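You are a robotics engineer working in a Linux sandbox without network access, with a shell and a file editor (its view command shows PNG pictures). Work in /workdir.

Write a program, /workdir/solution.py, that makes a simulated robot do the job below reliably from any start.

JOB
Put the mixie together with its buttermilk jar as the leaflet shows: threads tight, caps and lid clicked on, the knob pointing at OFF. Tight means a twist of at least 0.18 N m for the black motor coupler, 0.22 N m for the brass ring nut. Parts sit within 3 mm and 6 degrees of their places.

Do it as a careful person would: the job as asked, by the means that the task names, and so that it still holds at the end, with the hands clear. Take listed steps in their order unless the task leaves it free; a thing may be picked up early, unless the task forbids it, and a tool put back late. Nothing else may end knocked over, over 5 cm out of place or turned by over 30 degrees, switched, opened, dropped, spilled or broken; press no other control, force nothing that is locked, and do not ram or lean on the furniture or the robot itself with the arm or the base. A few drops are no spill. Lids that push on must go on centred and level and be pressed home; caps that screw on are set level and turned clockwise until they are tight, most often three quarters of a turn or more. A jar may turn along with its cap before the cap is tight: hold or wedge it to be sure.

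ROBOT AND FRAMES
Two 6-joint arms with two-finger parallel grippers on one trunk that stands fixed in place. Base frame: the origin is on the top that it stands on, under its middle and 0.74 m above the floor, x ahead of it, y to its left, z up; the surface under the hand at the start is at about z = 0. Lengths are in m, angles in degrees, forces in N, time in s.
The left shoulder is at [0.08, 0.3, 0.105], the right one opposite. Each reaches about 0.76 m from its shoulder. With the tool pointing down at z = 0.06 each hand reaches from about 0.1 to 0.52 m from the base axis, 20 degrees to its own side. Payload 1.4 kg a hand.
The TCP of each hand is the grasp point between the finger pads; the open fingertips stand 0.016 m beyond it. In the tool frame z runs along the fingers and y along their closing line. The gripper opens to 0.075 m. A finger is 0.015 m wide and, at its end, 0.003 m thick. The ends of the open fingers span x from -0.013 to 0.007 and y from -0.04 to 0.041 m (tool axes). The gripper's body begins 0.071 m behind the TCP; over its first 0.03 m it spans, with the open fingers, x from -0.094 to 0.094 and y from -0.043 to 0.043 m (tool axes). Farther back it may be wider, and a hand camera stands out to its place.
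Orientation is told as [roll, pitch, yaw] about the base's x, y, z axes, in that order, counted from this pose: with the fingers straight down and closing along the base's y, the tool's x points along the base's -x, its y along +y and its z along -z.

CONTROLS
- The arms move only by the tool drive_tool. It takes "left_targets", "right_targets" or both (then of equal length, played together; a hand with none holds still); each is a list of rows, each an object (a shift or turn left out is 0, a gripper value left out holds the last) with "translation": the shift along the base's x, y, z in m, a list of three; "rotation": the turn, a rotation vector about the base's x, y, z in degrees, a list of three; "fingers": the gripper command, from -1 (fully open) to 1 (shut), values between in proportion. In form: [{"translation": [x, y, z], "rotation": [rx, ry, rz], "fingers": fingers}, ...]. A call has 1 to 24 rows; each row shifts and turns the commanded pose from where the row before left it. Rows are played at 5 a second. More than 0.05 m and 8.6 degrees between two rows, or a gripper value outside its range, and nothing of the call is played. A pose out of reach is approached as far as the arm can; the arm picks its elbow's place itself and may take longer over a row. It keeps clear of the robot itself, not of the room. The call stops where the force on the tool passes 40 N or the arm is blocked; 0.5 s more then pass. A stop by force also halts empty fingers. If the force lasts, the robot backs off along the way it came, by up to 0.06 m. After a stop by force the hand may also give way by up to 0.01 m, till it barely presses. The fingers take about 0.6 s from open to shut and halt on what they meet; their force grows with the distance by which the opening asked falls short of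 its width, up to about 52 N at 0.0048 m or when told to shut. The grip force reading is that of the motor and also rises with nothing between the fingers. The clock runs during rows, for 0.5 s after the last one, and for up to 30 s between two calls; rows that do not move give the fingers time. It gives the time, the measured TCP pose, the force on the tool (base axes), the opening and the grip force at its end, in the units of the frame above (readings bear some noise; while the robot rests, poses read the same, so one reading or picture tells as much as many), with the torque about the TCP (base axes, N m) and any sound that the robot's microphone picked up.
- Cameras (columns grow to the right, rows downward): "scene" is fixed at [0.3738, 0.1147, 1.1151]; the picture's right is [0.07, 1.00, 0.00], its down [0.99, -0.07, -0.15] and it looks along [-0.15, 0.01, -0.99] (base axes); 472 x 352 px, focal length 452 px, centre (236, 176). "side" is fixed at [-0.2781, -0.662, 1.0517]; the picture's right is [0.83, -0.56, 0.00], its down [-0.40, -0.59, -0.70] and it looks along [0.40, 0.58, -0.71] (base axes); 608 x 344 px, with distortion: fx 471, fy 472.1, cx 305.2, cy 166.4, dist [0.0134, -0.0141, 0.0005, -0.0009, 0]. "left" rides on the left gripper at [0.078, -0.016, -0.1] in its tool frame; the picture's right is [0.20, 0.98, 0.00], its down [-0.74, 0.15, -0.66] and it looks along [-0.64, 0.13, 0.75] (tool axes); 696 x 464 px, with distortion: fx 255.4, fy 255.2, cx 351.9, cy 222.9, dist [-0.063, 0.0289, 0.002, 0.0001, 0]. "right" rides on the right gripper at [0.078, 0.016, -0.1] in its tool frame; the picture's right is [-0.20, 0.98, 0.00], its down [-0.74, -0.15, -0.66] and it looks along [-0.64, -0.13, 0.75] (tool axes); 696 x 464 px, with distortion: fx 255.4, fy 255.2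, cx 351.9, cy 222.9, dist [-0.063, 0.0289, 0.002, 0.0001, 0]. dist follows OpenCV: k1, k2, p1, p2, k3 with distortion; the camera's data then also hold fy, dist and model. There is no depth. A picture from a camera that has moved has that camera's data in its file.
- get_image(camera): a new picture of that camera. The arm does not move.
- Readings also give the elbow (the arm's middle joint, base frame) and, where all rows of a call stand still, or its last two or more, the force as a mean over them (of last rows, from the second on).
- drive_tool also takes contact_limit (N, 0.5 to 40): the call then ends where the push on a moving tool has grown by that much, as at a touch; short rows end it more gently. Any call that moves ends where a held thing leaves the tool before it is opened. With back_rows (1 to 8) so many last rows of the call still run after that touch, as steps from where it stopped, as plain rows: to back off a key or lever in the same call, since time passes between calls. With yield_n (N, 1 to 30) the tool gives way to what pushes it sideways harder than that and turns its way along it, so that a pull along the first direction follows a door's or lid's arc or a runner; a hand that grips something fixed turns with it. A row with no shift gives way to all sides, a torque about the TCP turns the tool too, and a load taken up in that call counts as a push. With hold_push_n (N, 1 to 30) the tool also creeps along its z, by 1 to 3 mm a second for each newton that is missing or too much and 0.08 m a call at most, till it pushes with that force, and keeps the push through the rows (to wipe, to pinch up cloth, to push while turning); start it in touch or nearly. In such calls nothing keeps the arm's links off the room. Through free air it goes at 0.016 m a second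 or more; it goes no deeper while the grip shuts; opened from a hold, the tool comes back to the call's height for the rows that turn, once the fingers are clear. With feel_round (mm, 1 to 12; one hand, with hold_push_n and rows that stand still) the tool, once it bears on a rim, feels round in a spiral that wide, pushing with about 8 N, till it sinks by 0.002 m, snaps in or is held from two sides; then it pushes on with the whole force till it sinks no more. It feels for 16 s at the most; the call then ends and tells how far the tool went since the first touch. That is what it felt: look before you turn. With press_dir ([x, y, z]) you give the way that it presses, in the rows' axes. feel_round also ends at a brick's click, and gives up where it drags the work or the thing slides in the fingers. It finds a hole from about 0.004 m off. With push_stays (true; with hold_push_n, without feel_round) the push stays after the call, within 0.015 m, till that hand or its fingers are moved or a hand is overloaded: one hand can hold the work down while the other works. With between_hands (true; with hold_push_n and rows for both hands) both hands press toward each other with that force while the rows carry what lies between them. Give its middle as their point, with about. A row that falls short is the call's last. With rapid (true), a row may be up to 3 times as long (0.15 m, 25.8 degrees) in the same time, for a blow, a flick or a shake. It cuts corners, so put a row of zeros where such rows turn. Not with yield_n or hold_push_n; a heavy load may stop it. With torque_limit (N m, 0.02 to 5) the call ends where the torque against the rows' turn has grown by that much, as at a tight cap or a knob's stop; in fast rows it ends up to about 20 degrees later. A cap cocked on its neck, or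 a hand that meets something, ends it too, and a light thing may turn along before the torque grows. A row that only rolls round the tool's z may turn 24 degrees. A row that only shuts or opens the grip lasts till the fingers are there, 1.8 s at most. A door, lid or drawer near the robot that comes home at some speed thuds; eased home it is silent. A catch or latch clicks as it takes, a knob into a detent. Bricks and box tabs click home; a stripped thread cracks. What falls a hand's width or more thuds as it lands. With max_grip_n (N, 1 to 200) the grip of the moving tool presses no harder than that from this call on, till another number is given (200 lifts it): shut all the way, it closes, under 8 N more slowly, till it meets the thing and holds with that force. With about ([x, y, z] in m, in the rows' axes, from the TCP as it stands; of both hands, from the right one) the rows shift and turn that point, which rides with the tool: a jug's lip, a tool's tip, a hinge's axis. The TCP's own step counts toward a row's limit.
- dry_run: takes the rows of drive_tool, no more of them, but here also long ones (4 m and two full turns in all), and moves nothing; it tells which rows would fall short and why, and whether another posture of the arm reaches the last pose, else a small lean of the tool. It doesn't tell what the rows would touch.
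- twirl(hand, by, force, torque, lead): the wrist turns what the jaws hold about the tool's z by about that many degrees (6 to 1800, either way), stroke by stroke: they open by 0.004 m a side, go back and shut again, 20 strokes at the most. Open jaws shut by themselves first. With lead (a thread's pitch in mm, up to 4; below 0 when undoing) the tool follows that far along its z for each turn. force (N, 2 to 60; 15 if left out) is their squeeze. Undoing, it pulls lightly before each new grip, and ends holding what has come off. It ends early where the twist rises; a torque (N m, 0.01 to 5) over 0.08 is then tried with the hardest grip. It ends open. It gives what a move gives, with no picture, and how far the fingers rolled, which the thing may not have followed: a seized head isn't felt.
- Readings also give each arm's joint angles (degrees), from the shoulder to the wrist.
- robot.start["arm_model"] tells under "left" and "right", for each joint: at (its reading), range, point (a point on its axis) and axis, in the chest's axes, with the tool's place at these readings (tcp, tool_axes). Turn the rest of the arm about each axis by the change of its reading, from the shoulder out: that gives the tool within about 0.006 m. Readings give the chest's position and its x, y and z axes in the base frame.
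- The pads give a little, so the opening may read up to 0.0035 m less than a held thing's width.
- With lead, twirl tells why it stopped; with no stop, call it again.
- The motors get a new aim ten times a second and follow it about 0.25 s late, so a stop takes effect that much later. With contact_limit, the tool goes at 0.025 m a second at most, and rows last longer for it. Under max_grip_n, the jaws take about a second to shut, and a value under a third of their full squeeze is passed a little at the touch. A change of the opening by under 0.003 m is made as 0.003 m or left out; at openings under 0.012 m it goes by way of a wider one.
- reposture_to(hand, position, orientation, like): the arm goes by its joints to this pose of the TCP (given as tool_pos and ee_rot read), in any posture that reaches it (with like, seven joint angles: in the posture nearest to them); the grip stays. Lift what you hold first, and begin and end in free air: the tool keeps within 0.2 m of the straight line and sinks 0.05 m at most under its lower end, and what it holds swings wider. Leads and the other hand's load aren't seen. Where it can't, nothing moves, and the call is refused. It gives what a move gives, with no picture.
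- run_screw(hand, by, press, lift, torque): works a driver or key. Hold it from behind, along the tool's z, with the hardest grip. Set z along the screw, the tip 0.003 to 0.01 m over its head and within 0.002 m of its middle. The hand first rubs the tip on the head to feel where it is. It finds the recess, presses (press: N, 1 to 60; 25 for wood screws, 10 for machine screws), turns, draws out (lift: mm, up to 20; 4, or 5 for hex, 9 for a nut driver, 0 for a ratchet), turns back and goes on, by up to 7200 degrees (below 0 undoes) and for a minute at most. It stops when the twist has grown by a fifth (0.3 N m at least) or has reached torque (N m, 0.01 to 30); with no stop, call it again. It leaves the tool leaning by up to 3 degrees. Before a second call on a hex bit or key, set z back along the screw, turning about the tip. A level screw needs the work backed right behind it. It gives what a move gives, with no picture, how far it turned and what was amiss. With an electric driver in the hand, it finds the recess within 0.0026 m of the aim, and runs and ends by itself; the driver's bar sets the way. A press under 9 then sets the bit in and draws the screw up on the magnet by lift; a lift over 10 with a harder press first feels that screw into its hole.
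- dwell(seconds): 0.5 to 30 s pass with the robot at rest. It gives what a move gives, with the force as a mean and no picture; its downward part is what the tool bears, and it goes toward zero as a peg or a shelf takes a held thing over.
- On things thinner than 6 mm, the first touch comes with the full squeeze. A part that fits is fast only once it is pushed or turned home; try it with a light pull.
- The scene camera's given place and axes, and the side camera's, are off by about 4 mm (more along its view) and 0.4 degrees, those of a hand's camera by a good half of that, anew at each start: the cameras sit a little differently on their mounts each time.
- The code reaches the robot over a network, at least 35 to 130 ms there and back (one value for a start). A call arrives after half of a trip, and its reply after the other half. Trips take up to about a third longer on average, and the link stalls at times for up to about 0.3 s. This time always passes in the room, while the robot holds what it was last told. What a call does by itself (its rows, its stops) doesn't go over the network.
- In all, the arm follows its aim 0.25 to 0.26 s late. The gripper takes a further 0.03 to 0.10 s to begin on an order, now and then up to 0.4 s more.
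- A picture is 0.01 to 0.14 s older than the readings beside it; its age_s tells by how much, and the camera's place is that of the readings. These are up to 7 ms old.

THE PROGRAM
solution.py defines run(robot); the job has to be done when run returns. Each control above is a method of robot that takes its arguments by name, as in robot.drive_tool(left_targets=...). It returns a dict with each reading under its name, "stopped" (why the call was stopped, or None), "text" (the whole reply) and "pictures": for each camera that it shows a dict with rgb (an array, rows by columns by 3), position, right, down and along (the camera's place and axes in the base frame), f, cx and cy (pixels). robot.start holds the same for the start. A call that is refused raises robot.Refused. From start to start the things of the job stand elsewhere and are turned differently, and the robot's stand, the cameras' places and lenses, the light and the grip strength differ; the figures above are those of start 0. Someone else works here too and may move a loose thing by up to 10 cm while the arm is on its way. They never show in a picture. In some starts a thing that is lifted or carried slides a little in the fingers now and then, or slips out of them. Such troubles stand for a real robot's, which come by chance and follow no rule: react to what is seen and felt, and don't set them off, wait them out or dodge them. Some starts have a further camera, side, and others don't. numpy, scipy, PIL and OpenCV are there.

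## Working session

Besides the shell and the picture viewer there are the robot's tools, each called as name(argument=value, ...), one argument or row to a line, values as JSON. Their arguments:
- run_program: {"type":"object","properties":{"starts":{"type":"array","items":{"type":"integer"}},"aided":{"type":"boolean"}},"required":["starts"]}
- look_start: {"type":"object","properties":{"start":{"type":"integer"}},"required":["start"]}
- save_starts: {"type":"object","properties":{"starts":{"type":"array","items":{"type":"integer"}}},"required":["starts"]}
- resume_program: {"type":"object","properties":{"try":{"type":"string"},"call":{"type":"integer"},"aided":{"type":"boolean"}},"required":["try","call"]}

Start 0 reads:
time: 0.0
left_tool_pos: [0.3967, 0.2963, 0.1124]
left_ee_rot: [-0.4, 1.2, 0.0]
left_wrist_force: [-0.6, -0.5, -0.6]
left_ft_torque: [0.0, -0.01, 0.02]
left_finger_gap: 0.0751
left_grip_force: 0.0
left_joint angles: [0.4, 25.5, 0.0, 76.3, 79.3, 89.6, 0.4]
left_elbow: [0.194, 0.2991, 0.3433]
right_tool_pos: [0.398, -0.2964, 0.1191]
right_ee_rot: [0.4, 1.9, 0.0]
right_wrist_force: [0.1, 0.1, 0.1]
right_ft_torque: [-0.01, 0.02, -0.02]
right_finger_gap: 0.0751
right_grip_force: 0.0
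right_joint angles: [0.4, 26.6, 0.0, 73.4, 81.9, 89.6, 0.4]
right_elbow: [0.198, -0.299, 0.3409]
chest position: [0.0001, 0.0, 0.105]
chest axes: [[1.0, 0.0, 0.0], [0.0, 1.0, 0.0], [0.0, 0.0, 1.0]]
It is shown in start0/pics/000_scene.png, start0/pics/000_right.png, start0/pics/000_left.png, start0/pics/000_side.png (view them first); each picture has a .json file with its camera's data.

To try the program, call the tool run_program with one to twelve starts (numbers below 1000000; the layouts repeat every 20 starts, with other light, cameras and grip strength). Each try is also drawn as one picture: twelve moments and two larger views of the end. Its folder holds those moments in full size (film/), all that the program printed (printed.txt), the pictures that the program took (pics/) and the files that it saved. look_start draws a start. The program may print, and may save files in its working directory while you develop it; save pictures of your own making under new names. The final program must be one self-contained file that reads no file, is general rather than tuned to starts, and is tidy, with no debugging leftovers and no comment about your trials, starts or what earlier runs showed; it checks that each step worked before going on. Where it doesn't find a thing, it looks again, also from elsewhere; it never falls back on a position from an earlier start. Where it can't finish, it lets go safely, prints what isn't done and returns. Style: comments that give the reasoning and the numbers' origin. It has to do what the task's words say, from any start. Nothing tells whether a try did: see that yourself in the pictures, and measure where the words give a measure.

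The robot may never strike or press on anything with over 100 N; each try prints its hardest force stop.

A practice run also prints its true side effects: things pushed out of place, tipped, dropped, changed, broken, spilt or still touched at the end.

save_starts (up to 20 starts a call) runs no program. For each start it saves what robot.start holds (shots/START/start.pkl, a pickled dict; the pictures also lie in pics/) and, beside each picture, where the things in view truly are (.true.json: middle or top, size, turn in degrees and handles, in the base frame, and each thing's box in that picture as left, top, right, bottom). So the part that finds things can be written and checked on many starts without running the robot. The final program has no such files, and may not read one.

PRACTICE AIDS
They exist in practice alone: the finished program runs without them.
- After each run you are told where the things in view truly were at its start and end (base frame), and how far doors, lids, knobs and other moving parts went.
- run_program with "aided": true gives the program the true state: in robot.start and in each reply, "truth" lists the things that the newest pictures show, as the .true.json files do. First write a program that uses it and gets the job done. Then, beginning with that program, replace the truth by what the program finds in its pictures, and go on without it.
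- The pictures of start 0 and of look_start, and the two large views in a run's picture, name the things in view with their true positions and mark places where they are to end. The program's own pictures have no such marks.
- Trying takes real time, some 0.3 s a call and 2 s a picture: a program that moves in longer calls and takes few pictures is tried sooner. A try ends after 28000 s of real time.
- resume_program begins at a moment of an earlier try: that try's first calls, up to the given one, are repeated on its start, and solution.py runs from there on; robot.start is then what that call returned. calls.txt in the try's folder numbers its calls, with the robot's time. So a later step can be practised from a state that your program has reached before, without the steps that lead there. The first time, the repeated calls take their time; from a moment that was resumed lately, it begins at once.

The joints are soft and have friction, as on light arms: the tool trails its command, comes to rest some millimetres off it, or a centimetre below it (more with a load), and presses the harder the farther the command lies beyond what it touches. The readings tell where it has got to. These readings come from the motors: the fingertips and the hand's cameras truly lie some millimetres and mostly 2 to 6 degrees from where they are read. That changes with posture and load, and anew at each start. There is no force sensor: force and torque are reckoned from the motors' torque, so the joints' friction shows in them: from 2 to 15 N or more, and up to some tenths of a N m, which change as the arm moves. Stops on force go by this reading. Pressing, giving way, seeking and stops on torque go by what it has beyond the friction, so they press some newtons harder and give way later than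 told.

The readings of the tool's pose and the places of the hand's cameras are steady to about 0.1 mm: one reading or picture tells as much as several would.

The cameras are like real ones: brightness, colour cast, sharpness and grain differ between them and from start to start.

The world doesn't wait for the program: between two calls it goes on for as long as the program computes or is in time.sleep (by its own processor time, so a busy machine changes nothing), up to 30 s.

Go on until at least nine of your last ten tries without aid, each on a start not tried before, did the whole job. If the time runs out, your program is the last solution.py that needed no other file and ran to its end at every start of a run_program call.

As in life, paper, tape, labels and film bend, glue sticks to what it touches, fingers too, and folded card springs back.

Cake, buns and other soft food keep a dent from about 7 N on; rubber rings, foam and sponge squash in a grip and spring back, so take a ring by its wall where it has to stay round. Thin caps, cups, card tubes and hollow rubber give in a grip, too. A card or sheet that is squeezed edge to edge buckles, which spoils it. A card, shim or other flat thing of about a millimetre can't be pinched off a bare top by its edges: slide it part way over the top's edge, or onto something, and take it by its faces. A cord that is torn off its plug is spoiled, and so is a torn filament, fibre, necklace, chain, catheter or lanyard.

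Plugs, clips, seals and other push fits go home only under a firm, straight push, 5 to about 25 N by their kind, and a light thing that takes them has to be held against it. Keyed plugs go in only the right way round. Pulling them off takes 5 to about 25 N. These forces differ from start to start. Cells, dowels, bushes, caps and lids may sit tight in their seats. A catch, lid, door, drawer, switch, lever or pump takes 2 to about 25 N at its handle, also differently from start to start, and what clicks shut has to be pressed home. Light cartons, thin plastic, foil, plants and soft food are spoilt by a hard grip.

```bash
cd /workdir; ls -laR . | head -60; nproc; free -g; python3 -V; pip list 2>/dev/null
```

```text
.:
total 16
drwxr-xr-x  4 agent agent 4096 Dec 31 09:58 .
drwxr-xr-x 22 root  root  4096 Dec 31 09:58 ..
drwxr-xr-x  2 agent agent 4096 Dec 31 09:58 pics
drwxr-xr-x  3 agent agent 4096 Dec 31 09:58 start0

./pics:
total 8
drwxr-xr-x 2 agent agent 4096 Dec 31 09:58 .
drwxr-xr-x 4 agent agent 4096 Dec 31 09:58 ..

./start0:
total 12
drwxr-xr-x 3 agent agent 4096 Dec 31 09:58 .
drwxr-xr-x 4 agent agent 4096 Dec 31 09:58 ..
drwxr-xr-x 2 agent agent 4096 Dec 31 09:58 pics

./start0/pics:
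total 1240
drwxr-xr-x 2 agent agent   4096 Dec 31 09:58 .
drwxr-xr-x 3 agent agent   4096 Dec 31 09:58 ..
-rw-r--r-- 1 agent agent    272 Jan  1  1970 000_left.json
-rw-r--r-- 1 agent agent 340263 Jan  1  1970 000_left.png
-rw-r--r-- 1 agent agent    276 Jan  1  1970 000_right.json
-rw-r--r-- 1 agent agent 387758 Jan  1  1970 000_right.png
-rw-r--r-- 1 agent agent    195 Jan  1  1970 000_scene.json
-rw-r--r-- 1 agent agent 213205 Jan  1  1970 000_scene.png
-rw-r--r-- 1 agent agent    274 Jan  1  1970 000_side.json
-rw-r--r-- 1 agent agent 294058 Jan  1  1970 000_side.png
2
               total        used        free      shared  buff/cache   available
Mem:               3           0           3           0           0           3
Swap:              0           0           0
Python 3.13.15
```

View /workdir/start0/pics/000_scene.png

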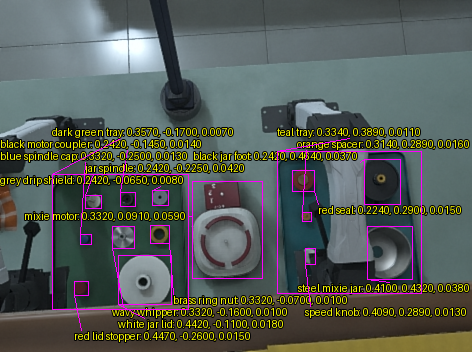

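View /workdir/start0/pics/000_right.png

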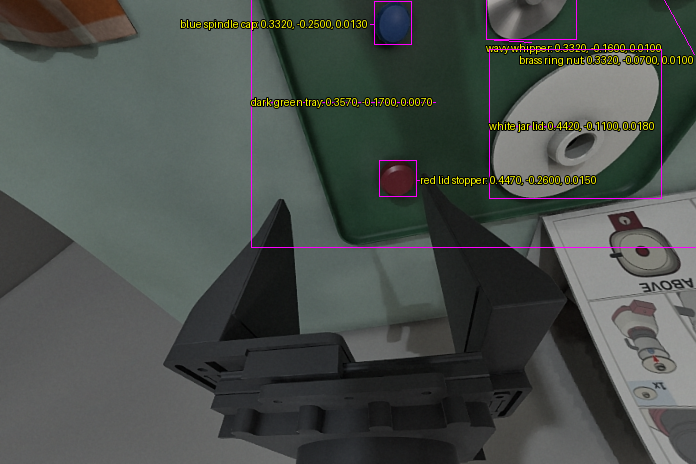

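View /workdir/start0/pics/000_left.png

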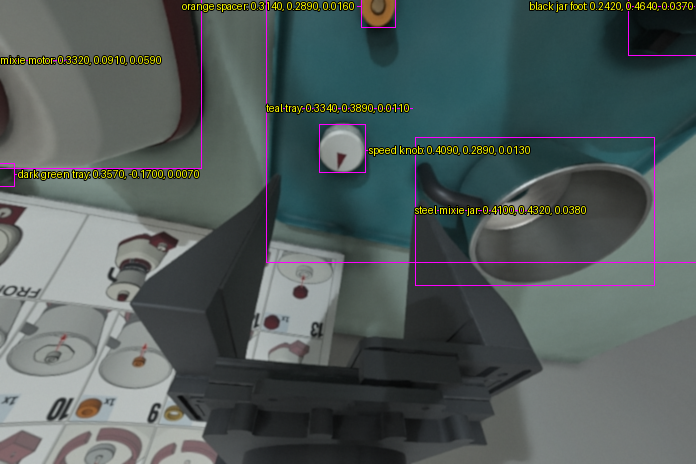

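View /workdir/start0/pics/000_side.png

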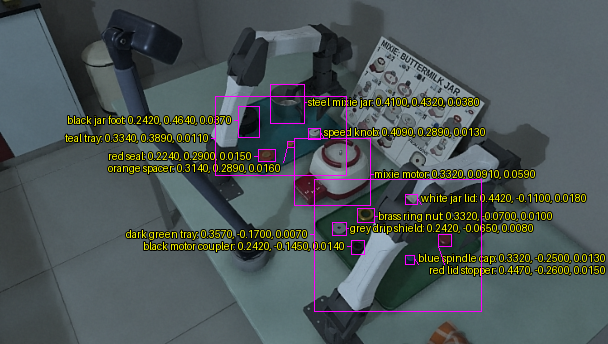

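save_starts(
  starts=[0,1,2,3,4,5,6,7,8,9,10,11,12,13,14,15,16,17,18,19],
)

```text
shots/0: start.pkl, pics/000_scene.true.json, pics/000_right.true.json, pics/000_left.true.json, pics/000_side.true.json
shots/1: start.pkl, pics/000_scene.true.json, pics/000_right.true.json, pics/000_left.true.json, pics/000_side.true.json
shots/2: start.pkl, pics/000_scene.true.json, pics/000_right.true.json, pics/000_left.true.json, pics/000_side.true.json
shots/3: start.pkl, pics/000_scene.true.json, pics/000_right.true.json, pics/000_left.true.json, pics/000_side.true.json
shots/4: start.pkl, pics/000_scene.true.json, pics/000_right.true.json, pics/000_left.true.json, pics/000_side.true.json
shots/5: start.pkl, pics/000_scene.true.json, pics/000_right.true.json, pics/000_left.true.json, pics/000_side.true.json
shots/6: start.pkl, pics/000_scene.true.json, pics/000_right.true.json, pics/000_left.true.json, pics/000_side.true.json
shots/7: start.pkl, pics/000_scene.true.json, pics/000_right.true.json, pics/000_left.true.json, pics/000_side.true.json
shots/8: start.pkl, pics/000_scene.true.json, pics/000_right.true.json, pics/000_left.true.json, pics/000_side.true.json
shots/9: start.pkl, pics/000_scene.true.json, pics/000_right.true.json, pics/000_left.true.json, pics/000_side.true.json
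shots/10: start.pkl, pics/000_scene.true.json, pics/000_right.true.json, pics/000_left.true.json, pics/000_side.true.json
shots/11: start.pkl, pics/000_scene.true.json, pics/000_right.true.json, pics/000_left.true.json, pics/000_side.true.json
shots/12: start.pkl, pics/000_scene.true.json, pics/000_right.true.json, pics/000_left.true.json, pics/000_side.true.json
shots/13: start.pkl, pics/000_scene.true.json, pics/000_right.true.json, pics/000_left.true.json, pics/000_side.true.json
shots/14: start.pkl, pics/000_scene.true.json, pics/000_right.true.json, pics/000_left.true.json, pics/000_side.true.json
shots/15: start.pkl, pics/000_scene.true.json, pics/000_right.true.json, pics/000_left.true.json, pics/000_side.true.json
shots/16: start.pkl, pics/000_scene.true.json, pics/000_right.true.json, pics/000_left.true.json, pics/000_side.true.json
shots/17: start.pkl, pics/000_scene.true.json, pics/000_right.true.json, pics/000_left.true.json, pics/000_side.true.json
shots/18: start.pkl, pics/000_scene.true.json, pics/000_right.true.json, pics/000_left.true.json, pics/000_side.true.json
shots/19: start.pkl, pics/000_scene.true.json, pics/000_right.true.json, pics/000_left.true.json, pics/000_side.true.json
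```

```bash
cd /workdir; cat start0/pics/*.json; python3 -c "import numpy, scipy, cv2, PIL; print(numpy.__version__, scipy.__version__, cv2.__version__, PIL.__version__)"; python3 -c "import matplotlib" ; which gcc g++ cc
```

```text
{"position": [0.32, 0.2814, 0.2147], "right": [-0.203, 0.9792, -0.0011], "down": [0.7522, 0.1567, 0.6399], "along": [0.6268, 0.1291, -0.7684], "f": 255.4, "cx": 351.9, "cy": 222.9, "fy": 255.2, "dist": [-0.063, 0.0289, 0.002, 0.0001, 0], "model": "radial", "age_s": 0.124}{"position": [0.3231, -0.2809, 0.2218], "right": [0.2022, 0.9793, 0.0003], "down": [0.7599, -0.1571, 0.6308], "along": [0.6178, -0.1273, -0.7759], "f": 255.4, "cx": 351.9, "cy": 222.9, "fy": 255.2, "dist": [-0.063, 0.0289, 0.002, 0.0001, 0], "model": "radial", "age_s": 0.133}{"position": [0.3738, 0.1147, 1.1151], "right": [0.0664, 0.9978, 0.0], "down": [0.9858, -0.0656, -0.1544], "along": [-0.154, 0.0103, -0.988], "f": 451.8, "cx": 236.0, "cy": 176.0, "age_s": 0.104}{"position": [-0.2781, -0.662, 1.0517], "right": [0.8251, -0.565, 0.0], "down": [-0.402, -0.587, -0.7027], "along": [0.397, 0.5798, -0.7115], "f": 471.0, "cx": 305.2, "cy": 166.4, "fy": 472.1, "dist": [0.0134, -0.0141, 0.0005, -0.0009, 0], "model": "radial", "age_s": 0.127}2.3.5 1.16.1 4.12.0 12.3.0
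Traceback (most recent call last):
  File "<string>", line 1, in <module>
    import matplotlib
ModuleNotFoundError: No module named 'matplotlib'
which: no gcc in (/usr/local/sbin:/usr/local/bin:/usr/sbin:/usr/bin:/sbin:/bin)
which: no g++ in (/usr/local/sbin:/usr/local/bin:/usr/sbin:/usr/bin:/sbin:/bin)
which: no cc in (/usr/local/sbin:/usr/local/bin:/usr/sbin:/usr/bin:/sbin:/bin)
```

```bash
cd /workdir; cat shots/0/pics/000_scene.true.json; echo; python3 -c "
import pickle
s=pickle.load(open('shots/0/start.pkl','rb'))
for k,v in s.items():
    if k=='pictures':
        for c,p in v.items(): print(c,{a:(b if a!='rgb' else b.shape) for a,b in p.items()})
    else: print(k,':',v)
"
python3 -c "
import pickle,cv2,numpy as np
ims=[]
for i in range(20):
    s=pickle.load(open(f'shots/{i}/start.pkl','rb'))
    print(i,{c:(p['rgb'].shape,p['f'],np.round(p['position'],3).tolist()) for c,p in s['pictures'].items()})
    im=s['pictures']['scene']['rgb'][:,:,::-1]
    ims.append(cv2.resize(im,(472,352)))
cv2.imwrite('pics/all_a.png',np.vstack([np.hstack(ims[r*3:r*3+3]) for r in range(3)]))
cv2.imwrite('pics/all_b.png',np.vstack([np.hstack(ims[9+r*3:9+r*3+3]) for r in range(3)]))
"
```

```text
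{"time_s": 0.0, "things": [{"name": "mixie motor", "centre": [0.332, 0.091, 0.059], "size": [0.164, 0.224, 0.117], "yaw": -88.0, "tilt": 0, "foot_top_z": [0.0, 0.117], "box": [192, 181, 262, 278]}, {"name": "grey drip shield", "centre": [0.242, -0.065, 0.008], "size": [0.038, 0.038, 0.008], "yaw": -90.0, "tilt": 0, "foot_top_z": [0.004, 0.012], "box": [152, 190, 168, 205]}, {"name": "jar spindle", "centre": [0.242, -0.225, 0.042], "size": [0.032, 0.032, 0.076], "yaw": -90.0, "tilt": 0, "foot_top_z": [0.004, 0.08], "box": [85, 195, 101, 208]}, {"name": "black jar foot", "centre": [0.242, 0.464, 0.037], "size": [0.1, 0.105, 0.065], "yaw": -90.0, "tilt": 0, "foot_top_z": [0.004, 0.069], "box": [364, 159, 400, 204]}, {"name": "red seal", "centre": [0.224, 0.29, 0.015], "size": [0.052, 0.052, 0.005], "yaw": -90.0, "tilt": 0, "foot_top_z": [0.012, 0.017], "box": [292, 170, 314, 191]}, {"name": "steel mixie jar", "centre": [0.41, 0.432, 0.038], "size": [0.162, 0.12, 0.068], "yaw": -90.0, "tilt": 0, "foot_top_z": [0.004, 0.072], "box": [367, 226, 412, 279]}, {"name": "orange spacer", "centre": [0.314, 0.289, 0.016], "size": [0.02, 0.02, 0.008], "yaw": -90.0, "tilt": 0, "foot_top_z": [0.012, 0.02], "box": [302, 212, 311, 221]}, {"name": "wavy whipper", "centre": [0.332, -0.16, 0.01], "size": [0.054, 0.054, 0.012], "yaw": -90.0, "tilt": 0, "foot_top_z": [0.004, 0.016], "box": [112, 226, 134, 248]}, {"name": "black motor coupler", "centre": [0.242, -0.145, 0.014], "size": [0.032, 0.032, 0.019], "yaw": -90.0, "tilt": 0, "foot_top_z": [0.004, 0.023], "box": [120, 192, 135, 206]}, {"name": "brass ring nut", "centre": [0.332, -0.07, 0.01], "size": [0.044, 0.044, 0.011], "yaw": -90.0, "tilt": 0, "foot_top_z": [0.004, 0.015], "box": [150, 225, 169, 243]}, {"name": "blue spindle cap", "centre":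 [0.332, -0.25, 0.013], "size": [0.022, 0.022, 0.017], "yaw": -90.0, "tilt": 0, "foot_top_z": [0.004, 0.021], "box": [80, 234, 91, 244]}, {"name": "white jar lid", "centre": [0.442, -0.11, 0.018], "size": [0.124, 0.124, 0.027], "yaw": -90.0, "tilt": 0, "foot_top_z": [0.004, 0.031], "box": [118, 255, 171, 304]}, {"name": "red lid stopper", "centre": [0.447, -0.26, 0.015], "size": [0.032, 0.032, 0.021], "yaw": -90.0, "tilt": 0, "foot_top_z": [0.004, 0.025], "box": [74, 281, 88, 295]}, {"name": "speed knob", "centre": [0.409, 0.289, 0.013], "size": [0.036, 0.036, 0.018], "yaw": -90.0, "tilt": 0, "foot_top_z": [0.004, 0.022], "box": [305, 248, 315, 264]}, {"name": "teal tray", "centre": [0.334, 0.389, 0.011], "size": [0.32, 0.34, 0.022], "yaw": -90.0, "tilt": 0, "foot_top_z": [0.0, 0.022], "box": [277, 151, 421, 293]}, {"name": "dark green tray", "centre": [0.357, -0.17, 0.007], "size": [0.32, 0.34, 0.014], "yaw": -90.0, "tilt": 0, "foot_top_z": [0.0, 0.014], "box": [52, 174, 188, 309]}]}
stopped : None
text : time: 0.0
left_tool_pos: [0.3967, 0.2963, 0.1124]
left_ee_rot: [-0.4, 1.2, 0.0]
left_wrist_force: [-0.6, -0.5, -0.6]
left_ft_torque: [0.0, -0.01, 0.02]
left_finger_gap: 0.0751
left_grip_force: 0.0
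left_joint angles: [0.4, 25.5, 0.0, 76.3, 79.3, 89.6, 0.4]
left_elbow: [0.194, 0.2991, 0.3433]
right_tool_pos: [0.398, -0.2964, 0.1191]
right_ee_rot: [0.4, 1.9, 0.0]
right_wrist_force: [0.1, 0.1, 0.1]
right_ft_torque: [-0.01, 0.02, -0.02]
right_finger_gap: 0.0751
right_grip_force: 0.0
right_joint angles: [0.4, 26.6, 0.0, 73.4, 81.9, 89.6, 0.4]
right_elbow: [0.198, -0.299, 0.3409]
chest position: [0.0001, 0.0, 0.105]
chest axes: [[1.0, 0.0, 0.0], [0.0, 1.0, 0.0], [0.0, 0.0, 1.0]]
time : 0.0
left_tool_pos : [0.3967, 0.2963, 0.1124]
left_ee_rot : [-0.4, 1.2, 0.0]
left_wrist_force : [-0.6, -0.5, -0.6]
left_ft_torque : [0.0, -0.01, 0.02]
left_finger_gap : 0.0751
left_grip_force : 0.0
left_joint angles : [0.4, 25.5, 0.0, 76.3, 79.3, 89.6, 0.4]
left_elbow : [0.194, 0.2991, 0.3433]
right_tool_pos : [0.398, -0.2964, 0.1191]
right_ee_rot : [0.4, 1.9, 0.0]
right_wrist_force : [0.1, 0.1, 0.1]
right_ft_torque : [-0.01, 0.02, -0.02]
right_finger_gap : 0.0751
right_grip_force : 0.0
right_joint angles : [0.4, 26.6, 0.0, 73.4, 81.9, 89.6, 0.4]
right_elbow : [0.198, -0.299, 0.3409]
chest position : [0.0001, 0.0, 0.105]
chest axes : [[1.0, 0.0, 0.0], [0.0, 1.0, 0.0], [0.0, 0.0, 1.0]]
scene {'position': array([0.3738, 0.1147, 1.1151]), 'right': array([0.0664, 0.9978, 0.    ]), 'down': array([ 0.9858, -0.0656, -0.1544]), 'along': array([-0.154 ,  0.0103, -0.988 ]), 'f': 451.8, 'cx': 236.0, 'cy': 176.0, 'age_s': 0.104, 'rgb': (352, 472, 3)}
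right {'position': array([ 0.3231, -0.2809,  0.2218]), 'right': array([2.022e-01, 9.793e-01, 3.000e-04]), 'down': array([ 0.7599, -0.1571,  0.6308]), 'along': array([ 0.6178, -0.1273, -0.7759]), 'f': 255.4, 'cx': 351.9, 'cy': 222.9, 'fy': 255.2, 'dist': array([-0.063 ,  0.0289,  0.002 ,  0.0001,  0.    ]), 'model': 'radial', 'age_s': 0.133, 'rgb': (464, 696, 3)}
left {'position': array([0.32  , 0.2814, 0.2147]), 'right': array([-0.203 ,  0.9792, -0.0011]), 'down': array([0.7522, 0.1567, 0.6399]), 'along': array([ 0.6268,  0.1291, -0.7684]), 'f': 255.4, 'cx': 351.9, 'cy': 222.9, 'fy': 255.2, 'dist': array([-0.063 ,  0.0289,  0.002 ,  0.0001,  0.    ]), 'model': 'radial', 'age_s': 0.124, 'rgb': (464, 696, 3)}
side {'position': array([-0.2781, -0.662 ,  1.0517]), 'right': array([ 0.8251, -0.565 ,  0.    ]), 'down': array([-0.402 , -0.587 , -0.7027]), 'along': array([ 0.397 ,  0.5798, -0.7115]), 'f': 471.0, 'cx': 305.2, 'cy': 166.4, 'fy': 472.1, 'dist': array([ 0.0134, -0.0141,  0.0005, -0.0009,  0.    ]), 'model': 'radial', 'age_s': 0.127, 'rgb': (344, 608, 3)}
arm_model : {'left': {'at': [0.39, 25.55, 0.0, 76.31, 79.34, 89.62, 0.36], 'range': [[-148.0, 173.0], [-88.0, 118.0], [0.0, 0.0], [2.0, 175.0], [-88.0, 88.0], [2.0, 178.0], [-118.0, 118.0]], 'point': [[0.06, 0.3, -0.0409], [0.08, 0.2998, 0.0], [0.08, 0.2998, 0.0], [0.1939, 0.2991, 0.2382], [0.4459, 0.2973, 0.2466], [0.4839, 0.2971, 0.1718], [0.4437, 0.2971, 0.1373]], 'axis': [[0.0, 0.0, -1.0], [0.0069, 1.0, 0.0], [0.0, 0.0, 0.0], [0.0069, 1.0, 0.0], [0.0069, 1.0, 0.0], [0.9998, -0.0069, -0.021], [0.021, 0.0064, 0.9998]], 'slides': [False, False, False, False, False, False, False], 'tcp': [0.3969, 0.2963, 0.0073], 'tool_axes': [[-0.9998, 0.0006, 0.021], [0.0004, 1.0, -0.0065], [-0.021, -0.0064, -0.9998]]}, 'right': {'at':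 [0.39, 26.58, 0.0, 73.38, 81.89, 89.63, 0.38], 'range': [[-148.0, 173.0], [-88.0, 118.0], [0.0, 0.0], [2.0, 175.0], [-88.0, 88.0], [2.0, 178.0], [-118.0, 118.0]], 'point': [[0.06, -0.3, -0.0409], [0.08, -0.2998, 0.0], [0.08, -0.2998, 0.0], [0.1981, -0.299, 0.2361], [0.4498, -0.2973, 0.2528], [0.4869, -0.2971, 0.1776], [0.4463, -0.2971, 0.1436]], 'axis': [[0.0, 0.0, 1.0], [-0.0068, 1.0, 0.0], [0.0, 0.0, 0.0], [-0.0068, 1.0, 0.0], [-0.0068, 1.0, 0.0], [-0.9995, -0.0068, 0.0325], [-0.0325, 0.0062, -0.9995]], 'slides': [False, False, False, False, False, False, False], 'tcp': [0.398, -0.2963, 0.0141], 'tool_axes': [[-0.9995, -0.0002, 0.0325], [0.0, 1.0, 0.0062], [-0.0325, 0.0062, -0.9995]]}}
0 {'scene': ((352, 472, 3), 451.8, [0.374, 0.115, 1.115]), 'right': ((464, 696, 3), 255.4, [0.323, -0.281, 0.222]), 'left': ((464, 696, 3), 255.4, [0.32, 0.281, 0.215]), 'side': ((344, 608, 3), 471.0, [-0.278, -0.662, 1.052])}
1 {'scene': ((352, 472, 3), 391.0, [0.054, 0.04, 1.098]), 'right': ((464, 696, 3), 255.4, [0.324, -0.281, 0.222]), 'left': ((464, 696, 3), 255.4, [0.323, 0.281, 0.213]), 'side': ((344, 608, 3), 434.1, [-0.1, -0.52, 0.744])}
2 {'scene': ((352, 472, 3), 483.6, [-0.062, -0.022, 1.44]), 'right': ((464, 696, 3), 255.4, [0.324, -0.28, 0.221]), 'left': ((464, 696, 3), 255.4, [0.32, 0.28, 0.214]), 'side': ((344, 608, 3), 362.6, [-0.122, 0.551, 0.949])}
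3 {'scene': ((352, 472, 3), 415.0, [0.104, -0.033, 1.099]), 'right': ((464, 696, 3), 255.4, [0.323, -0.281, 0.222]), 'left': ((464, 696, 3), 255.4, [0.323, 0.281, 0.214]), 'side': ((344, 608, 3), 471.0, [-0.222, 0.676, 1.234])}
4 {'scene': ((352, 472, 3), 394.9, [-0.065, 0.026, 1.082]), 'right': ((464, 696, 3), 255.4, [0.321, -0.281, 0.227]), 'left': ((464, 696, 3), 255.4, [0.32, 0.28, 0.219]), 'side': ((344, 608, 3), 423.8, [-0.233, 0.641, 0.826])}
5 {'scene': ((352, 472, 3), 428.4, [0.284, 0.138, 1.115]), 'right': ((464, 696, 3), 255.4, [0.323, -0.28, 0.22]), 'left': ((464, 696, 3), 255.4, [0.322, 0.28, 0.211]), 'side': ((344, 608, 3), 471.0, [-0.113, -0.37, 0.949])}
6 {'scene': ((352, 472, 3), 483.6, [-0.067, 0.067, 1.421]), 'right': ((464, 696, 3), 255.4, [0.323, -0.281, 0.222]), 'left': ((464, 696, 3), 255.4, [0.322, 0.28, 0.214]), 'side': ((344, 608, 3), 471.0, [-0.489, -0.583, 0.945])}
7 {'scene': ((352, 472, 3), 394.5, [-0.023, -0.06, 1.076]), 'right': ((464, 696, 3), 255.4, [0.324, -0.281, 0.222]), 'left': ((464, 696, 3), 255.4, [0.323, 0.28, 0.214]), 'side': ((344, 608, 3), 471.0, [-0.439, -0.596, 0.997])}
8 {'scene': ((352, 472, 3), 454.5, [0.006, -0.006, 1.105]), 'right': ((464, 696, 3), 255.4, [0.324, -0.28, 0.222]), 'left': ((464, 696, 3), 255.4, [0.318, 0.281, 0.218]), 'side': ((344, 608, 3), 471.0, [-0.471, -0.661, 1.012])}
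9 {'scene': ((352, 472, 3), 447.0, [0.065, 0.137, 1.114]), 'right': ((464, 696, 3), 255.4, [0.324, -0.281, 0.221]), 'left': ((464, 696, 3), 255.4, [0.321, 0.282, 0.214]), 'side': ((344, 608, 3), 471.0, [-0.234, -0.498, 0.686])}
10 {'scene': ((352, 472, 3), 483.6, [-0.132, -0.158, 1.388]), 'right': ((464, 696, 3), 255.4, [0.324, -0.281, 0.219]), 'left': ((464, 696, 3), 255.4, [0.323, 0.281, 0.208]), 'side': ((344, 608, 3), 471.0, [-0.483, -0.985, 1.221])}
11 {'scene': ((352, 472, 3), 428.5, [-0.025, 0.117, 1.067]), 'right': ((464, 696, 3), 255.4, [0.323, -0.281, 0.221]), 'left': ((464, 696, 3), 255.4, [0.323, 0.28, 0.214]), 'side': ((344, 608, 3), 471.0, [-0.08, -0.881, 0.904])}
12 {'scene': ((352, 472, 3), 424.7, [-0.031, 0.113, 1.074]), 'right': ((464, 696, 3), 255.4, [0.324, -0.28, 0.221]), 'left': ((464, 696, 3), 255.4, [0.322, 0.282, 0.214]), 'side': ((344, 608, 3), 471.0, [-0.213, -0.492, 0.71])}
13 {'scene': ((352, 472, 3), 403.9, [-0.09, 0.06, 1.074]), 'right': ((464, 696, 3), 255.4, [0.324, -0.281, 0.221]), 'left': ((464, 696, 3), 255.4, [0.32, 0.281, 0.22]), 'side': ((344, 608, 3), 471.0, [-0.488, -0.606, 0.962])}
14 {'scene': ((352, 472, 3), 414.5, [0.096, 0.028, 1.115]), 'right': ((464, 696, 3), 255.4, [0.324, -0.281, 0.22]), 'left': ((464, 696, 3), 255.4, [0.322, 0.28, 0.213]), 'side': ((344, 608, 3), 471.0, [-0.509, 0.826, 1.524])}
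15 {'scene': ((352, 472, 3), 483.6, [-0.174, -0.073, 1.369]), 'right': ((464, 696, 3), 255.4, [0.323, -0.281, 0.222]), 'left': ((464, 696, 3), 255.4, [0.321, 0.281, 0.215]), 'side': ((344, 608, 3), 471.0, [-0.231, -0.491, 0.663])}
16 {'scene': ((352, 472, 3), 410.0, [0.155, 0.063, 1.134]), 'right': ((464, 696, 3), 255.4, [0.323, -0.281, 0.223]), 'left': ((464, 696, 3), 255.4, [0.322, 0.281, 0.215]), 'side': ((344, 608, 3), 471.0, [-0.215, -0.501, 0.71])}
17 {'scene': ((352, 472, 3), 483.6, [-0.439, 0.934, 0.869]), 'right': ((464, 696, 3), 255.4, [0.321, -0.28, 0.226]), 'left': ((464, 696, 3), 255.4, [0.322, 0.28, 0.218]), 'side': ((344, 608, 3), 471.0, [-0.936, 1.516, 1.342])}
18 {'scene': ((352, 472, 3), 312.2, [0.336, 0.084, 1.13]), 'right': ((464, 696, 3), 255.4, [0.323, -0.281, 0.222]), 'left': ((464, 696, 3), 255.4, [0.32, 0.281, 0.207]), 'side': ((344, 608, 3), 445.9, [-0.182, -0.306, 0.892])}
19 {'scene': ((352, 472, 3), 408.7, [0.004, -0.08, 1.07]), 'right': ((464, 696, 3), 255.4, [0.324, -0.28, 0.219]), 'left': ((464, 696, 3), 255.4, [0.323, 0.28, 0.204]), 'side': ((344, 608, 3), 376.3, [-0.16, 0.573, 0.896])}
```

View /workdir/pics/all_a.png

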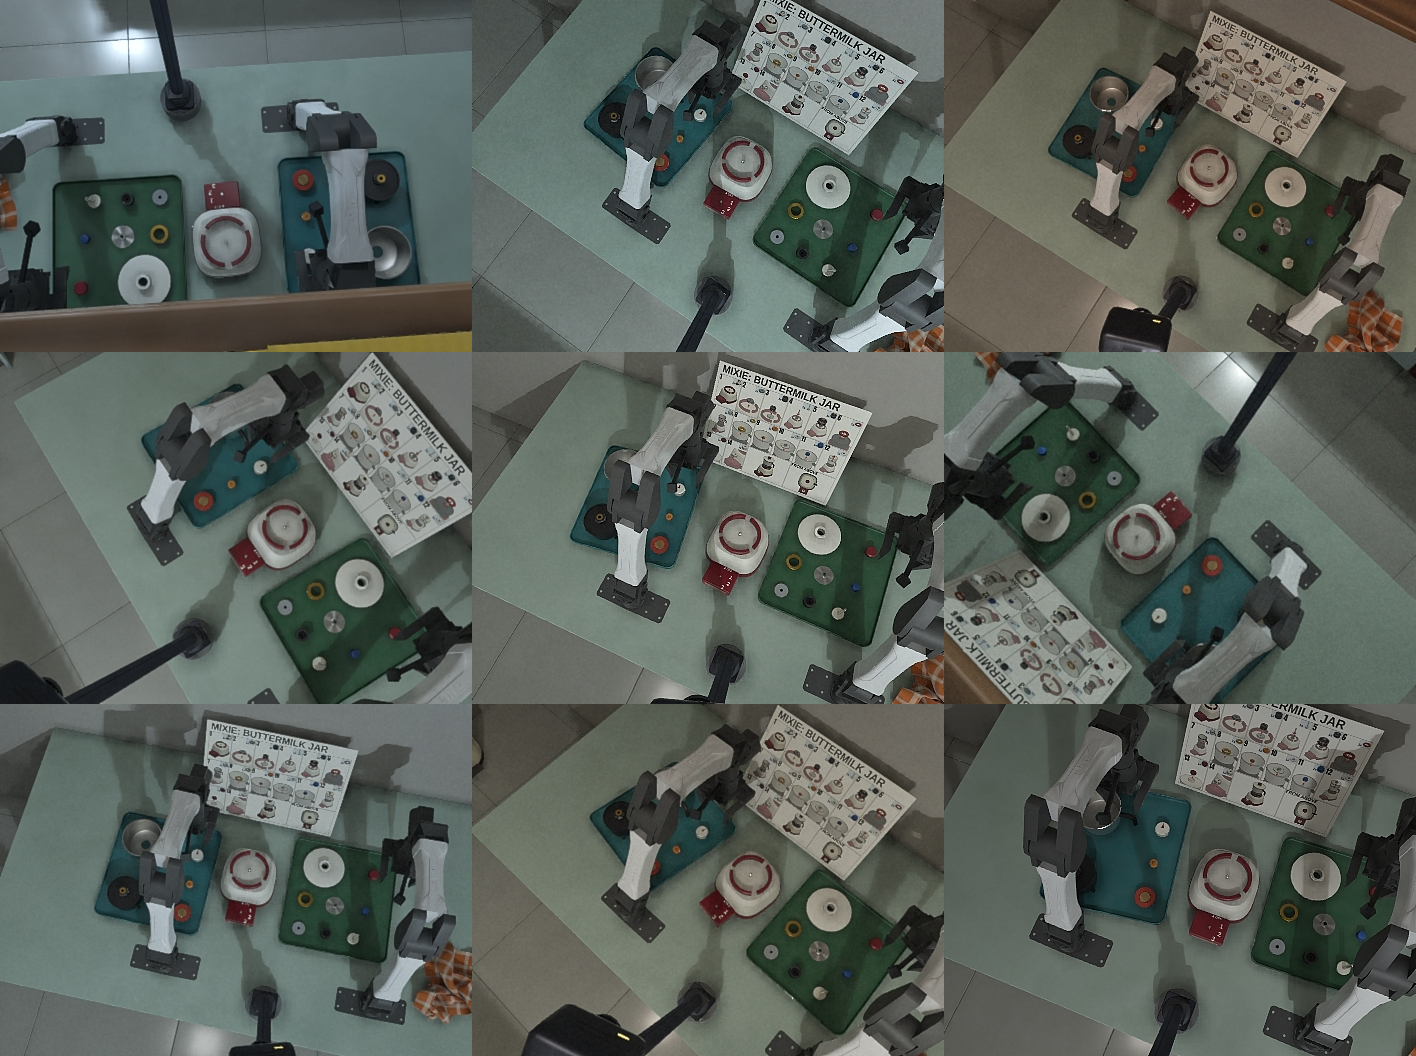

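```bash
cd /workdir; python3 -c "
import json,glob,numpy as np
T={}
for i in range(20):
    d={}
    for f in glob.glob(f'shots/{i}/pics/*.true.json'):
        for t in json.load(open(f))['things']: d[t['name']]=t
    T[i]=d
names=sorted({n for d in T.values() for n in d})
for n in names:
    a=np.array([T[i][n]['centre']+[T[i][n].get('yaw',0)] for i in T if n in T[i]])
    print(n,len(a),a.min(0),a.max(0), {tuple(T[i][n]['size']) for i in T if n in T[i]}, {k for i in T if n in T[i] for k in T[i][n]}-{'name','centre','size','yaw','tilt','foot_top_z','box'})
for i in T:
    print(i,[(T[i][n]['centre'][:2],T[i][n]['yaw']) for n in ['mixie motor','teal tray','dark green tray','speed knob','jar spindle']])
"
```

```text
black jar foot 20 [ 2.12e-01  3.48e-01  3.70e-02 -1.01e+02] [ 2.65e-01  5.21e-01  3.70e-02 -8.10e+01] {(0.1, 0.105, 0.065)} set()
black motor coupler 20 [ 2.25e-01 -2.50e-01  1.40e-02 -9.70e+01] [ 2.42e-01 -1.38e-01  1.40e-02 -8.70e+01] {(0.032, 0.032, 0.019)} set()
blue spindle cap 20 [ 3.01e-01 -3.50e-01  1.30e-02 -9.70e+01] [ 3.32e-01 -2.41e-01  1.30e-02 -8.70e+01] {(0.022, 0.022, 0.017)} set()
brass ring nut 20 [ 3.16e-01 -1.70e-01  1.00e-02 -9.70e+01] [ 3.32e-01 -6.10e-02  1.00e-02 -8.70e+01] {(0.044, 0.044, 0.011)} set()
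dark green tray 20 [ 3.36e-01 -2.68e-01  7.00e-03 -9.70e+01] [ 3.57e-01 -1.60e-01  7.00e-03 -8.70e+01] {(0.32, 0.34, 0.014)} set()
grey drip shield 20 [ 2.26e-01 -1.70e-01  8.00e-03 -9.70e+01] [ 2.42e-01 -5.80e-02  8.00e-03 -8.70e+01] {(0.038, 0.038, 0.008)} set()
jar spindle 20 [ 2.15e-01 -3.29e-01  4.20e-02 -9.70e+01] [ 2.42e-01 -2.17e-01  4.20e-02 -8.70e+01] {(0.032, 0.032, 0.076)} set()
mixie motor 20 [ 2.7e-01  0.0e+00  5.9e-02 -1.0e+02] [ 3.33e-01  1.22e-01  5.90e-02 -8.00e+01] {(0.164, 0.224, 0.117)} set()
orange spacer 20 [ 2.78e-01  1.80e-01  1.60e-02 -1.01e+02] [ 3.37e-01  3.35e-01  1.60e-02 -8.10e+01] {(0.02, 0.02, 0.008)} set()
red lid stopper 20 [ 4.14e-01 -3.60e-01  1.50e-02 -9.70e+01] [ 4.47e-01 -2.48e-01  1.50e-02 -8.70e+01] {(0.032, 0.032, 0.021)} set()
red seal 20 [ 1.90e-01  1.72e-01  1.50e-02 -1.01e+02] [ 2.47e-01  3.52e-01  1.50e-02 -8.10e+01] {(0.052, 0.052, 0.005)} set()
speed knob 20 [ 3.72e-01  1.78e-01  1.30e-02 -1.01e+02] [ 4.32e-01  3.32e-01  1.30e-02 -8.10e+01] {(0.036, 0.036, 0.018)} set()
steel mixie jar 20 [ 3.83e-01  3.21e-01  3.80e-02 -1.01e+02] [ 4.32e-01  4.76e-01  3.80e-02 -8.10e+01] {(0.162, 0.12, 0.068)} set()
teal tray 20 [ 3.15e-01  2.80e-01  1.10e-02 -1.01e+02] [ 3.57e-01  4.30e-01  1.10e-02 -8.10e+01] {(0.32, 0.34, 0.022)} set()
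wavy whipper 20 [ 3.13e-01 -2.60e-01  1.00e-02 -9.70e+01] [ 3.32e-01 -1.51e-01  1.00e-02 -8.70e+01] {(0.054, 0.054, 0.012)} set()
white jar lid 20 [ 4.26e-01 -2.10e-01  1.80e-02 -9.70e+01] [ 4.42e-01 -9.80e-02  1.80e-02 -8.70e+01] {(0.124, 0.124, 0.027)} set()
0 [([0.332, 0.091], -88.0), ([0.334, 0.389], -90.0), ([0.357, -0.17], -90.0), ([0.409, 0.289], -90.0), ([0.242, -0.225], -90.0)]
1 [([0.301, 0.121], -87.0), ([0.342, 0.419], -95.0), ([0.34, -0.17], -91.0), ([0.408, 0.312], -95.0), ([0.224, -0.223], -91.0)]
2 [([0.311, 0.114], -99.0), ([0.329, 0.427], -87.0), ([0.351, -0.169], -91.0), ([0.41, 0.332], -87.0), ([0.235, -0.222], -91.0)]
3 [([0.305, 0.099], -90.0), ([0.324, 0.39], -91.0), ([0.347, -0.173], -93.0), ([0.398, 0.289], -91.0), ([0.23, -0.222], -93.0)]
4 [([0.282, 0.096], -93.0), ([0.32, 0.413], -82.0), ([0.357, -0.17], -90.0), ([0.407, 0.324], -82.0), ([0.242, -0.225], -90.0)]
5 [([0.27, 0.007], -95.0), ([0.33, 0.28], -92.0), ([0.348, -0.268], -92.0), ([0.402, 0.178], -92.0), ([0.231, -0.319], -92.0)]
6 [([0.322, 0.113], -90.0), ([0.321, 0.383], -91.0), ([0.351, -0.166], -90.0), ([0.395, 0.282], -91.0), ([0.237, -0.221], -90.0)]
7 [([0.3, 0.111], -100.0), ([0.317, 0.43], -101.0), ([0.344, -0.167], -90.0), ([0.372, 0.317], -101.0), ([0.228, -0.221], -90.0)]
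8 [([0.287, 0.0], -89.0), ([0.315, 0.287], -81.0), ([0.346, -0.268], -87.0), ([0.404, 0.2], -81.0), ([0.235, -0.329], -87.0)]
9 [([0.277, 0.11], -92.0), ([0.325, 0.412], -85.0), ([0.357, -0.17], -90.0), ([0.408, 0.318], -85.0), ([0.242, -0.225], -90.0)]
10 [([0.292, 0.101], -84.0), ([0.337, 0.417], -89.0), ([0.357, -0.17], -90.0), ([0.415, 0.319], -89.0), ([0.242, -0.225], -90.0)]
11 [([0.284, 0.11], -96.0), ([0.357, 0.39], -90.0), ([0.357, -0.17], -90.0), ([0.432, 0.29], -90.0), ([0.242, -0.225], -90.0)]
12 [([0.313, 0.104], -85.0), ([0.327, 0.395], -86.0), ([0.347, -0.169], -91.0), ([0.408, 0.3], -86.0), ([0.23, -0.221], -91.0)]
13 [([0.327, 0.094], -87.0), ([0.335, 0.415], -86.0), ([0.336, -0.189], -97.0), ([0.417, 0.321], -86.0), ([0.215, -0.229], -97.0)]
14 [([0.316, 0.101], -89.0), ([0.327, 0.404], -83.0), ([0.338, -0.173], -95.0), ([0.415, 0.314], -83.0), ([0.218, -0.217], -95.0)]
15 [([0.296, 0.122], -86.0), ([0.347, 0.404], -89.0), ([0.352, -0.16], -89.0), ([0.423, 0.305], -89.0), ([0.239, -0.218], -89.0)]
16 [([0.313, 0.103], -83.0), ([0.319, 0.419], -82.0), ([0.34, -0.174], -91.0), ([0.407, 0.33], -82.0), ([0.223, -0.227], -91.0)]
17 [([0.305, 0.104], -92.0), ([0.331, 0.389], -93.0), ([0.343, -0.174], -91.0), ([0.401, 0.285], -93.0), ([0.228, -0.228], -91.0)]
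18 [([0.291, 0.092], -88.0), ([0.339, 0.412], -95.0), ([0.357, -0.17], -90.0), ([0.404, 0.305], -95.0), ([0.242, -0.225], -90.0)]
19 [([0.333, 0.108], -80.0), ([0.329, 0.412], -94.0), ([0.357, -0.17], -90.0), ([0.397, 0.307], -94.0), ([0.242, -0.225], -90.0)]
```

```bash
mkdir -p /workdir/dev; cd /workdir; cat > dev/kin.py <<'EOF'
import pickle, numpy as np
from scipy.spatial.transform import Rotation as Rot
from scipy.optimize import least_squares
S=pickle.load(open('/workdir/shots/0/start.pkl','rb'))
AM=S['arm_model']; CH=np.array(S['chest position'])
R0=np.diag([-1.,1,-1])
def fk(h,q,pts=False):
    m=AM[h]; R=np.eye(3); t=np.zeros(3); P=[]
    for i in range(7):
        a=np.array(m['axis'][i]); p=np.array(m['point'][i])
        P.append(R@p+t+CH)
        if not a.any(): continue
        Ri=Rot.from_rotvec(a/np.linalg.norm(a)*np.radians(q[i]-m['at'][i])).as_matrix()
        t=t+R@(p-Ri@p); R=R@Ri
    out=(R@np.array(m['tcp'])+t+CH, R@np.array(m['tool_axes']).T)
    return out+(P,) if pts else out
def ik(h,p,R,q0=None):
    m=AM[h]; idx=[0,1,3,4,5,6]; rg=np.array(m['range'])[idx]
    q0=np.array(m['at'] if q0 is None else q0,float)
    def f(x):
        q=q0.copy(); q[idx]=x; a,b=fk(h,q)
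        return np.r_[(a-p)*1000, Rot.from_matrix(b@R.T).as_rotvec(degrees=True)*3]
    r=least_squares(f,np.clip(q0[idx],rg[:,0]+.1,rg[:,1]-.1),bounds=(rg[:,0],rg[:,1]))
    q=q0.copy(); q[idx]=r.x
    return q,np.linalg.norm(r.fun)
if __name__=='__main__':
    for z in [0.3,0.27,0.24,0.21,0.18,0.15,0.12,0.09,0.06,0.02]:
        s=f'{z:.2f} '
        for r in [0.1,0.15,0.2,0.25,0.3,0.35,0.4,0.45,0.5,0.55]:
            for lean in range(0,60,2):
                q,e=ik('left',np.array([0.06+r,0.3,z]),Rot.from_euler('y',-lean,degrees=True).as_matrix()@R0)
                if e<.5: break
            s+=f' {lean:3d}({q[4]:3.0f})'
        print(s)
EOF
python3 dev/kin.py; python3 -c "
import cv2,numpy as np
a=cv2.imread('shots/4/pics/000_scene.png'); b=cv2.imread('shots/9/pics/000_side.png')
cv2.imwrite('pics/t.png',cv2.resize(b,None,fx=2.5,fy=2.5,interpolation=cv2.INTER_CUBIC))"
```

```text
0.30   48( 87)  38( 88)  32( 88)  30( 87)  30( 86)  30( 88)  34( 86)  40( 81)  48( 69)  56( 57)
0.27   42( 87)  32( 87)  26( 87)  24( 86)  22( 88)  24( 88)  28( 87)  34( 84)  42( 74)  50( 65)
0.24   34( 88)  24( 87)  18( 87)  16( 87)  16( 88)  18( 88)  22( 88)  28( 87)  36( 82)  46( 63)
0.21   26( 88)  14( 88)  10( 87)   8( 88)  10( 87)  12( 88)  18( 85)  24( 83)  32( 77)  42( 63)
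0.18   16( 87)   4( 88)   2( 87)   2( 86)   4( 86)   6( 88)  12( 86)  18( 87)  28( 76)  36( 75)
0.15    0( 88)   0( 84)   0( 81)   0( 81)   0( 83)   2( 86)   6( 88)  14( 85)  22( 86)  34( 64)
0.12    0( 82)   0( 77)   0( 75)   0( 74)   0( 76)   0( 81)   2( 87)  10( 84)  18( 87)  30( 66)
0.09    0( 75)   0( 70)   0( 68)   0( 68)   0( 70)   0( 74)   0( 82)   6( 84)  16( 78)  26( 70)
0.06    0( 68)   0( 63)   0( 61)   0( 61)   0( 63)   0( 68)   0( 75)   2( 85)  12( 81)  24( 65)
0.02    0( 57)   0( 52)   0( 51)   0( 52)   0( 55)   0( 59)   0( 67)   0( 79)   8( 83)  20( 68)
```

View /workdir/pics/t.png

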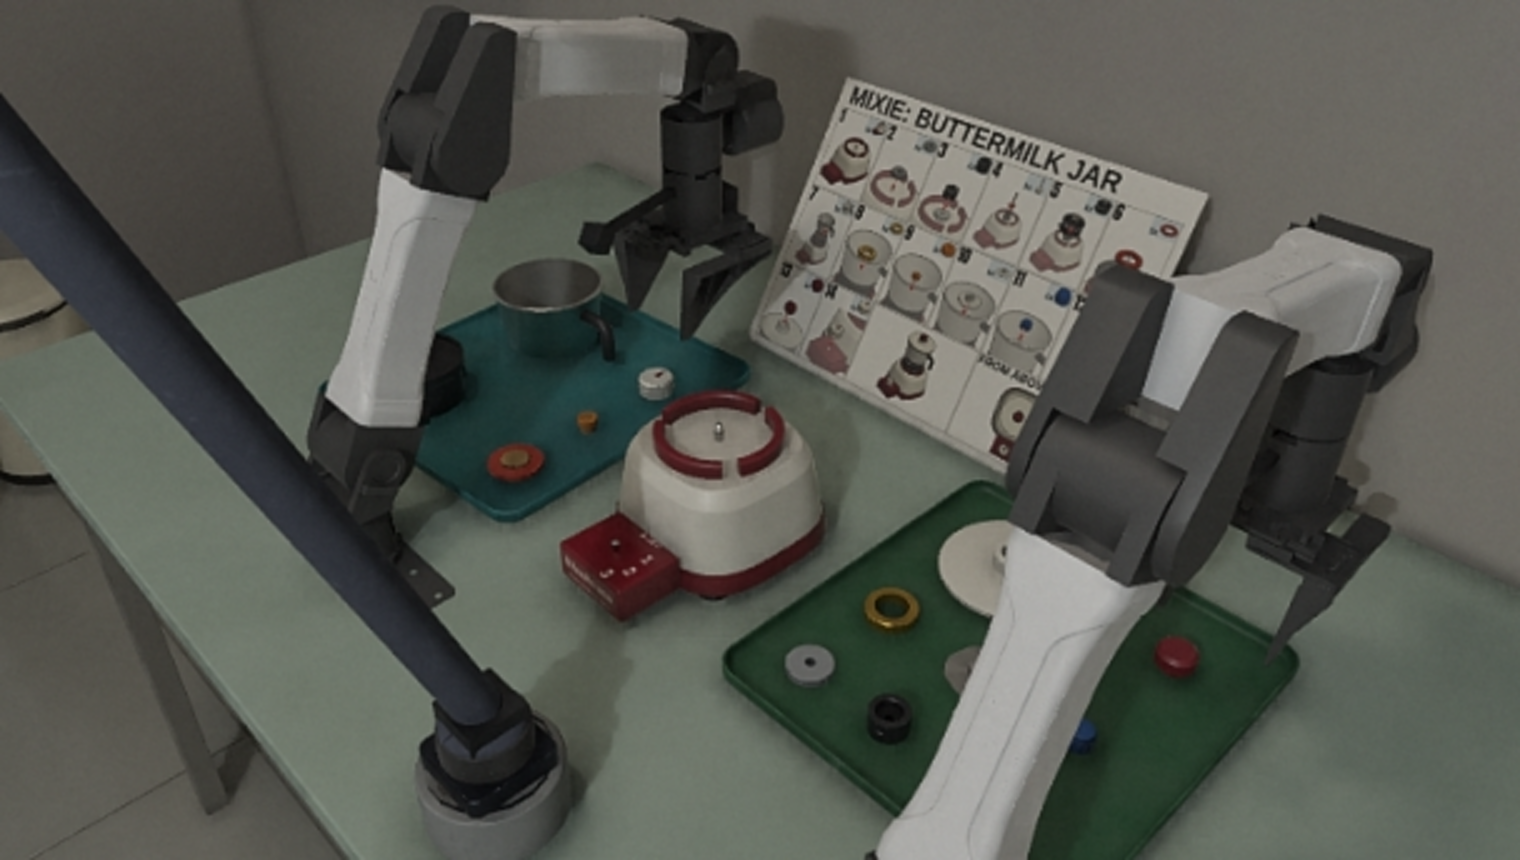

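```bash
cd /workdir; python3 -c "
import cv2,numpy as np
a=cv2.imread('shots/9/pics/000_scene.png')
cv2.imwrite('pics/t.png',cv2.resize(a,None,fx=2.5,fy=2.5,interpolation=cv2.INTER_CUBIC))"
```

```text
(no output)
```

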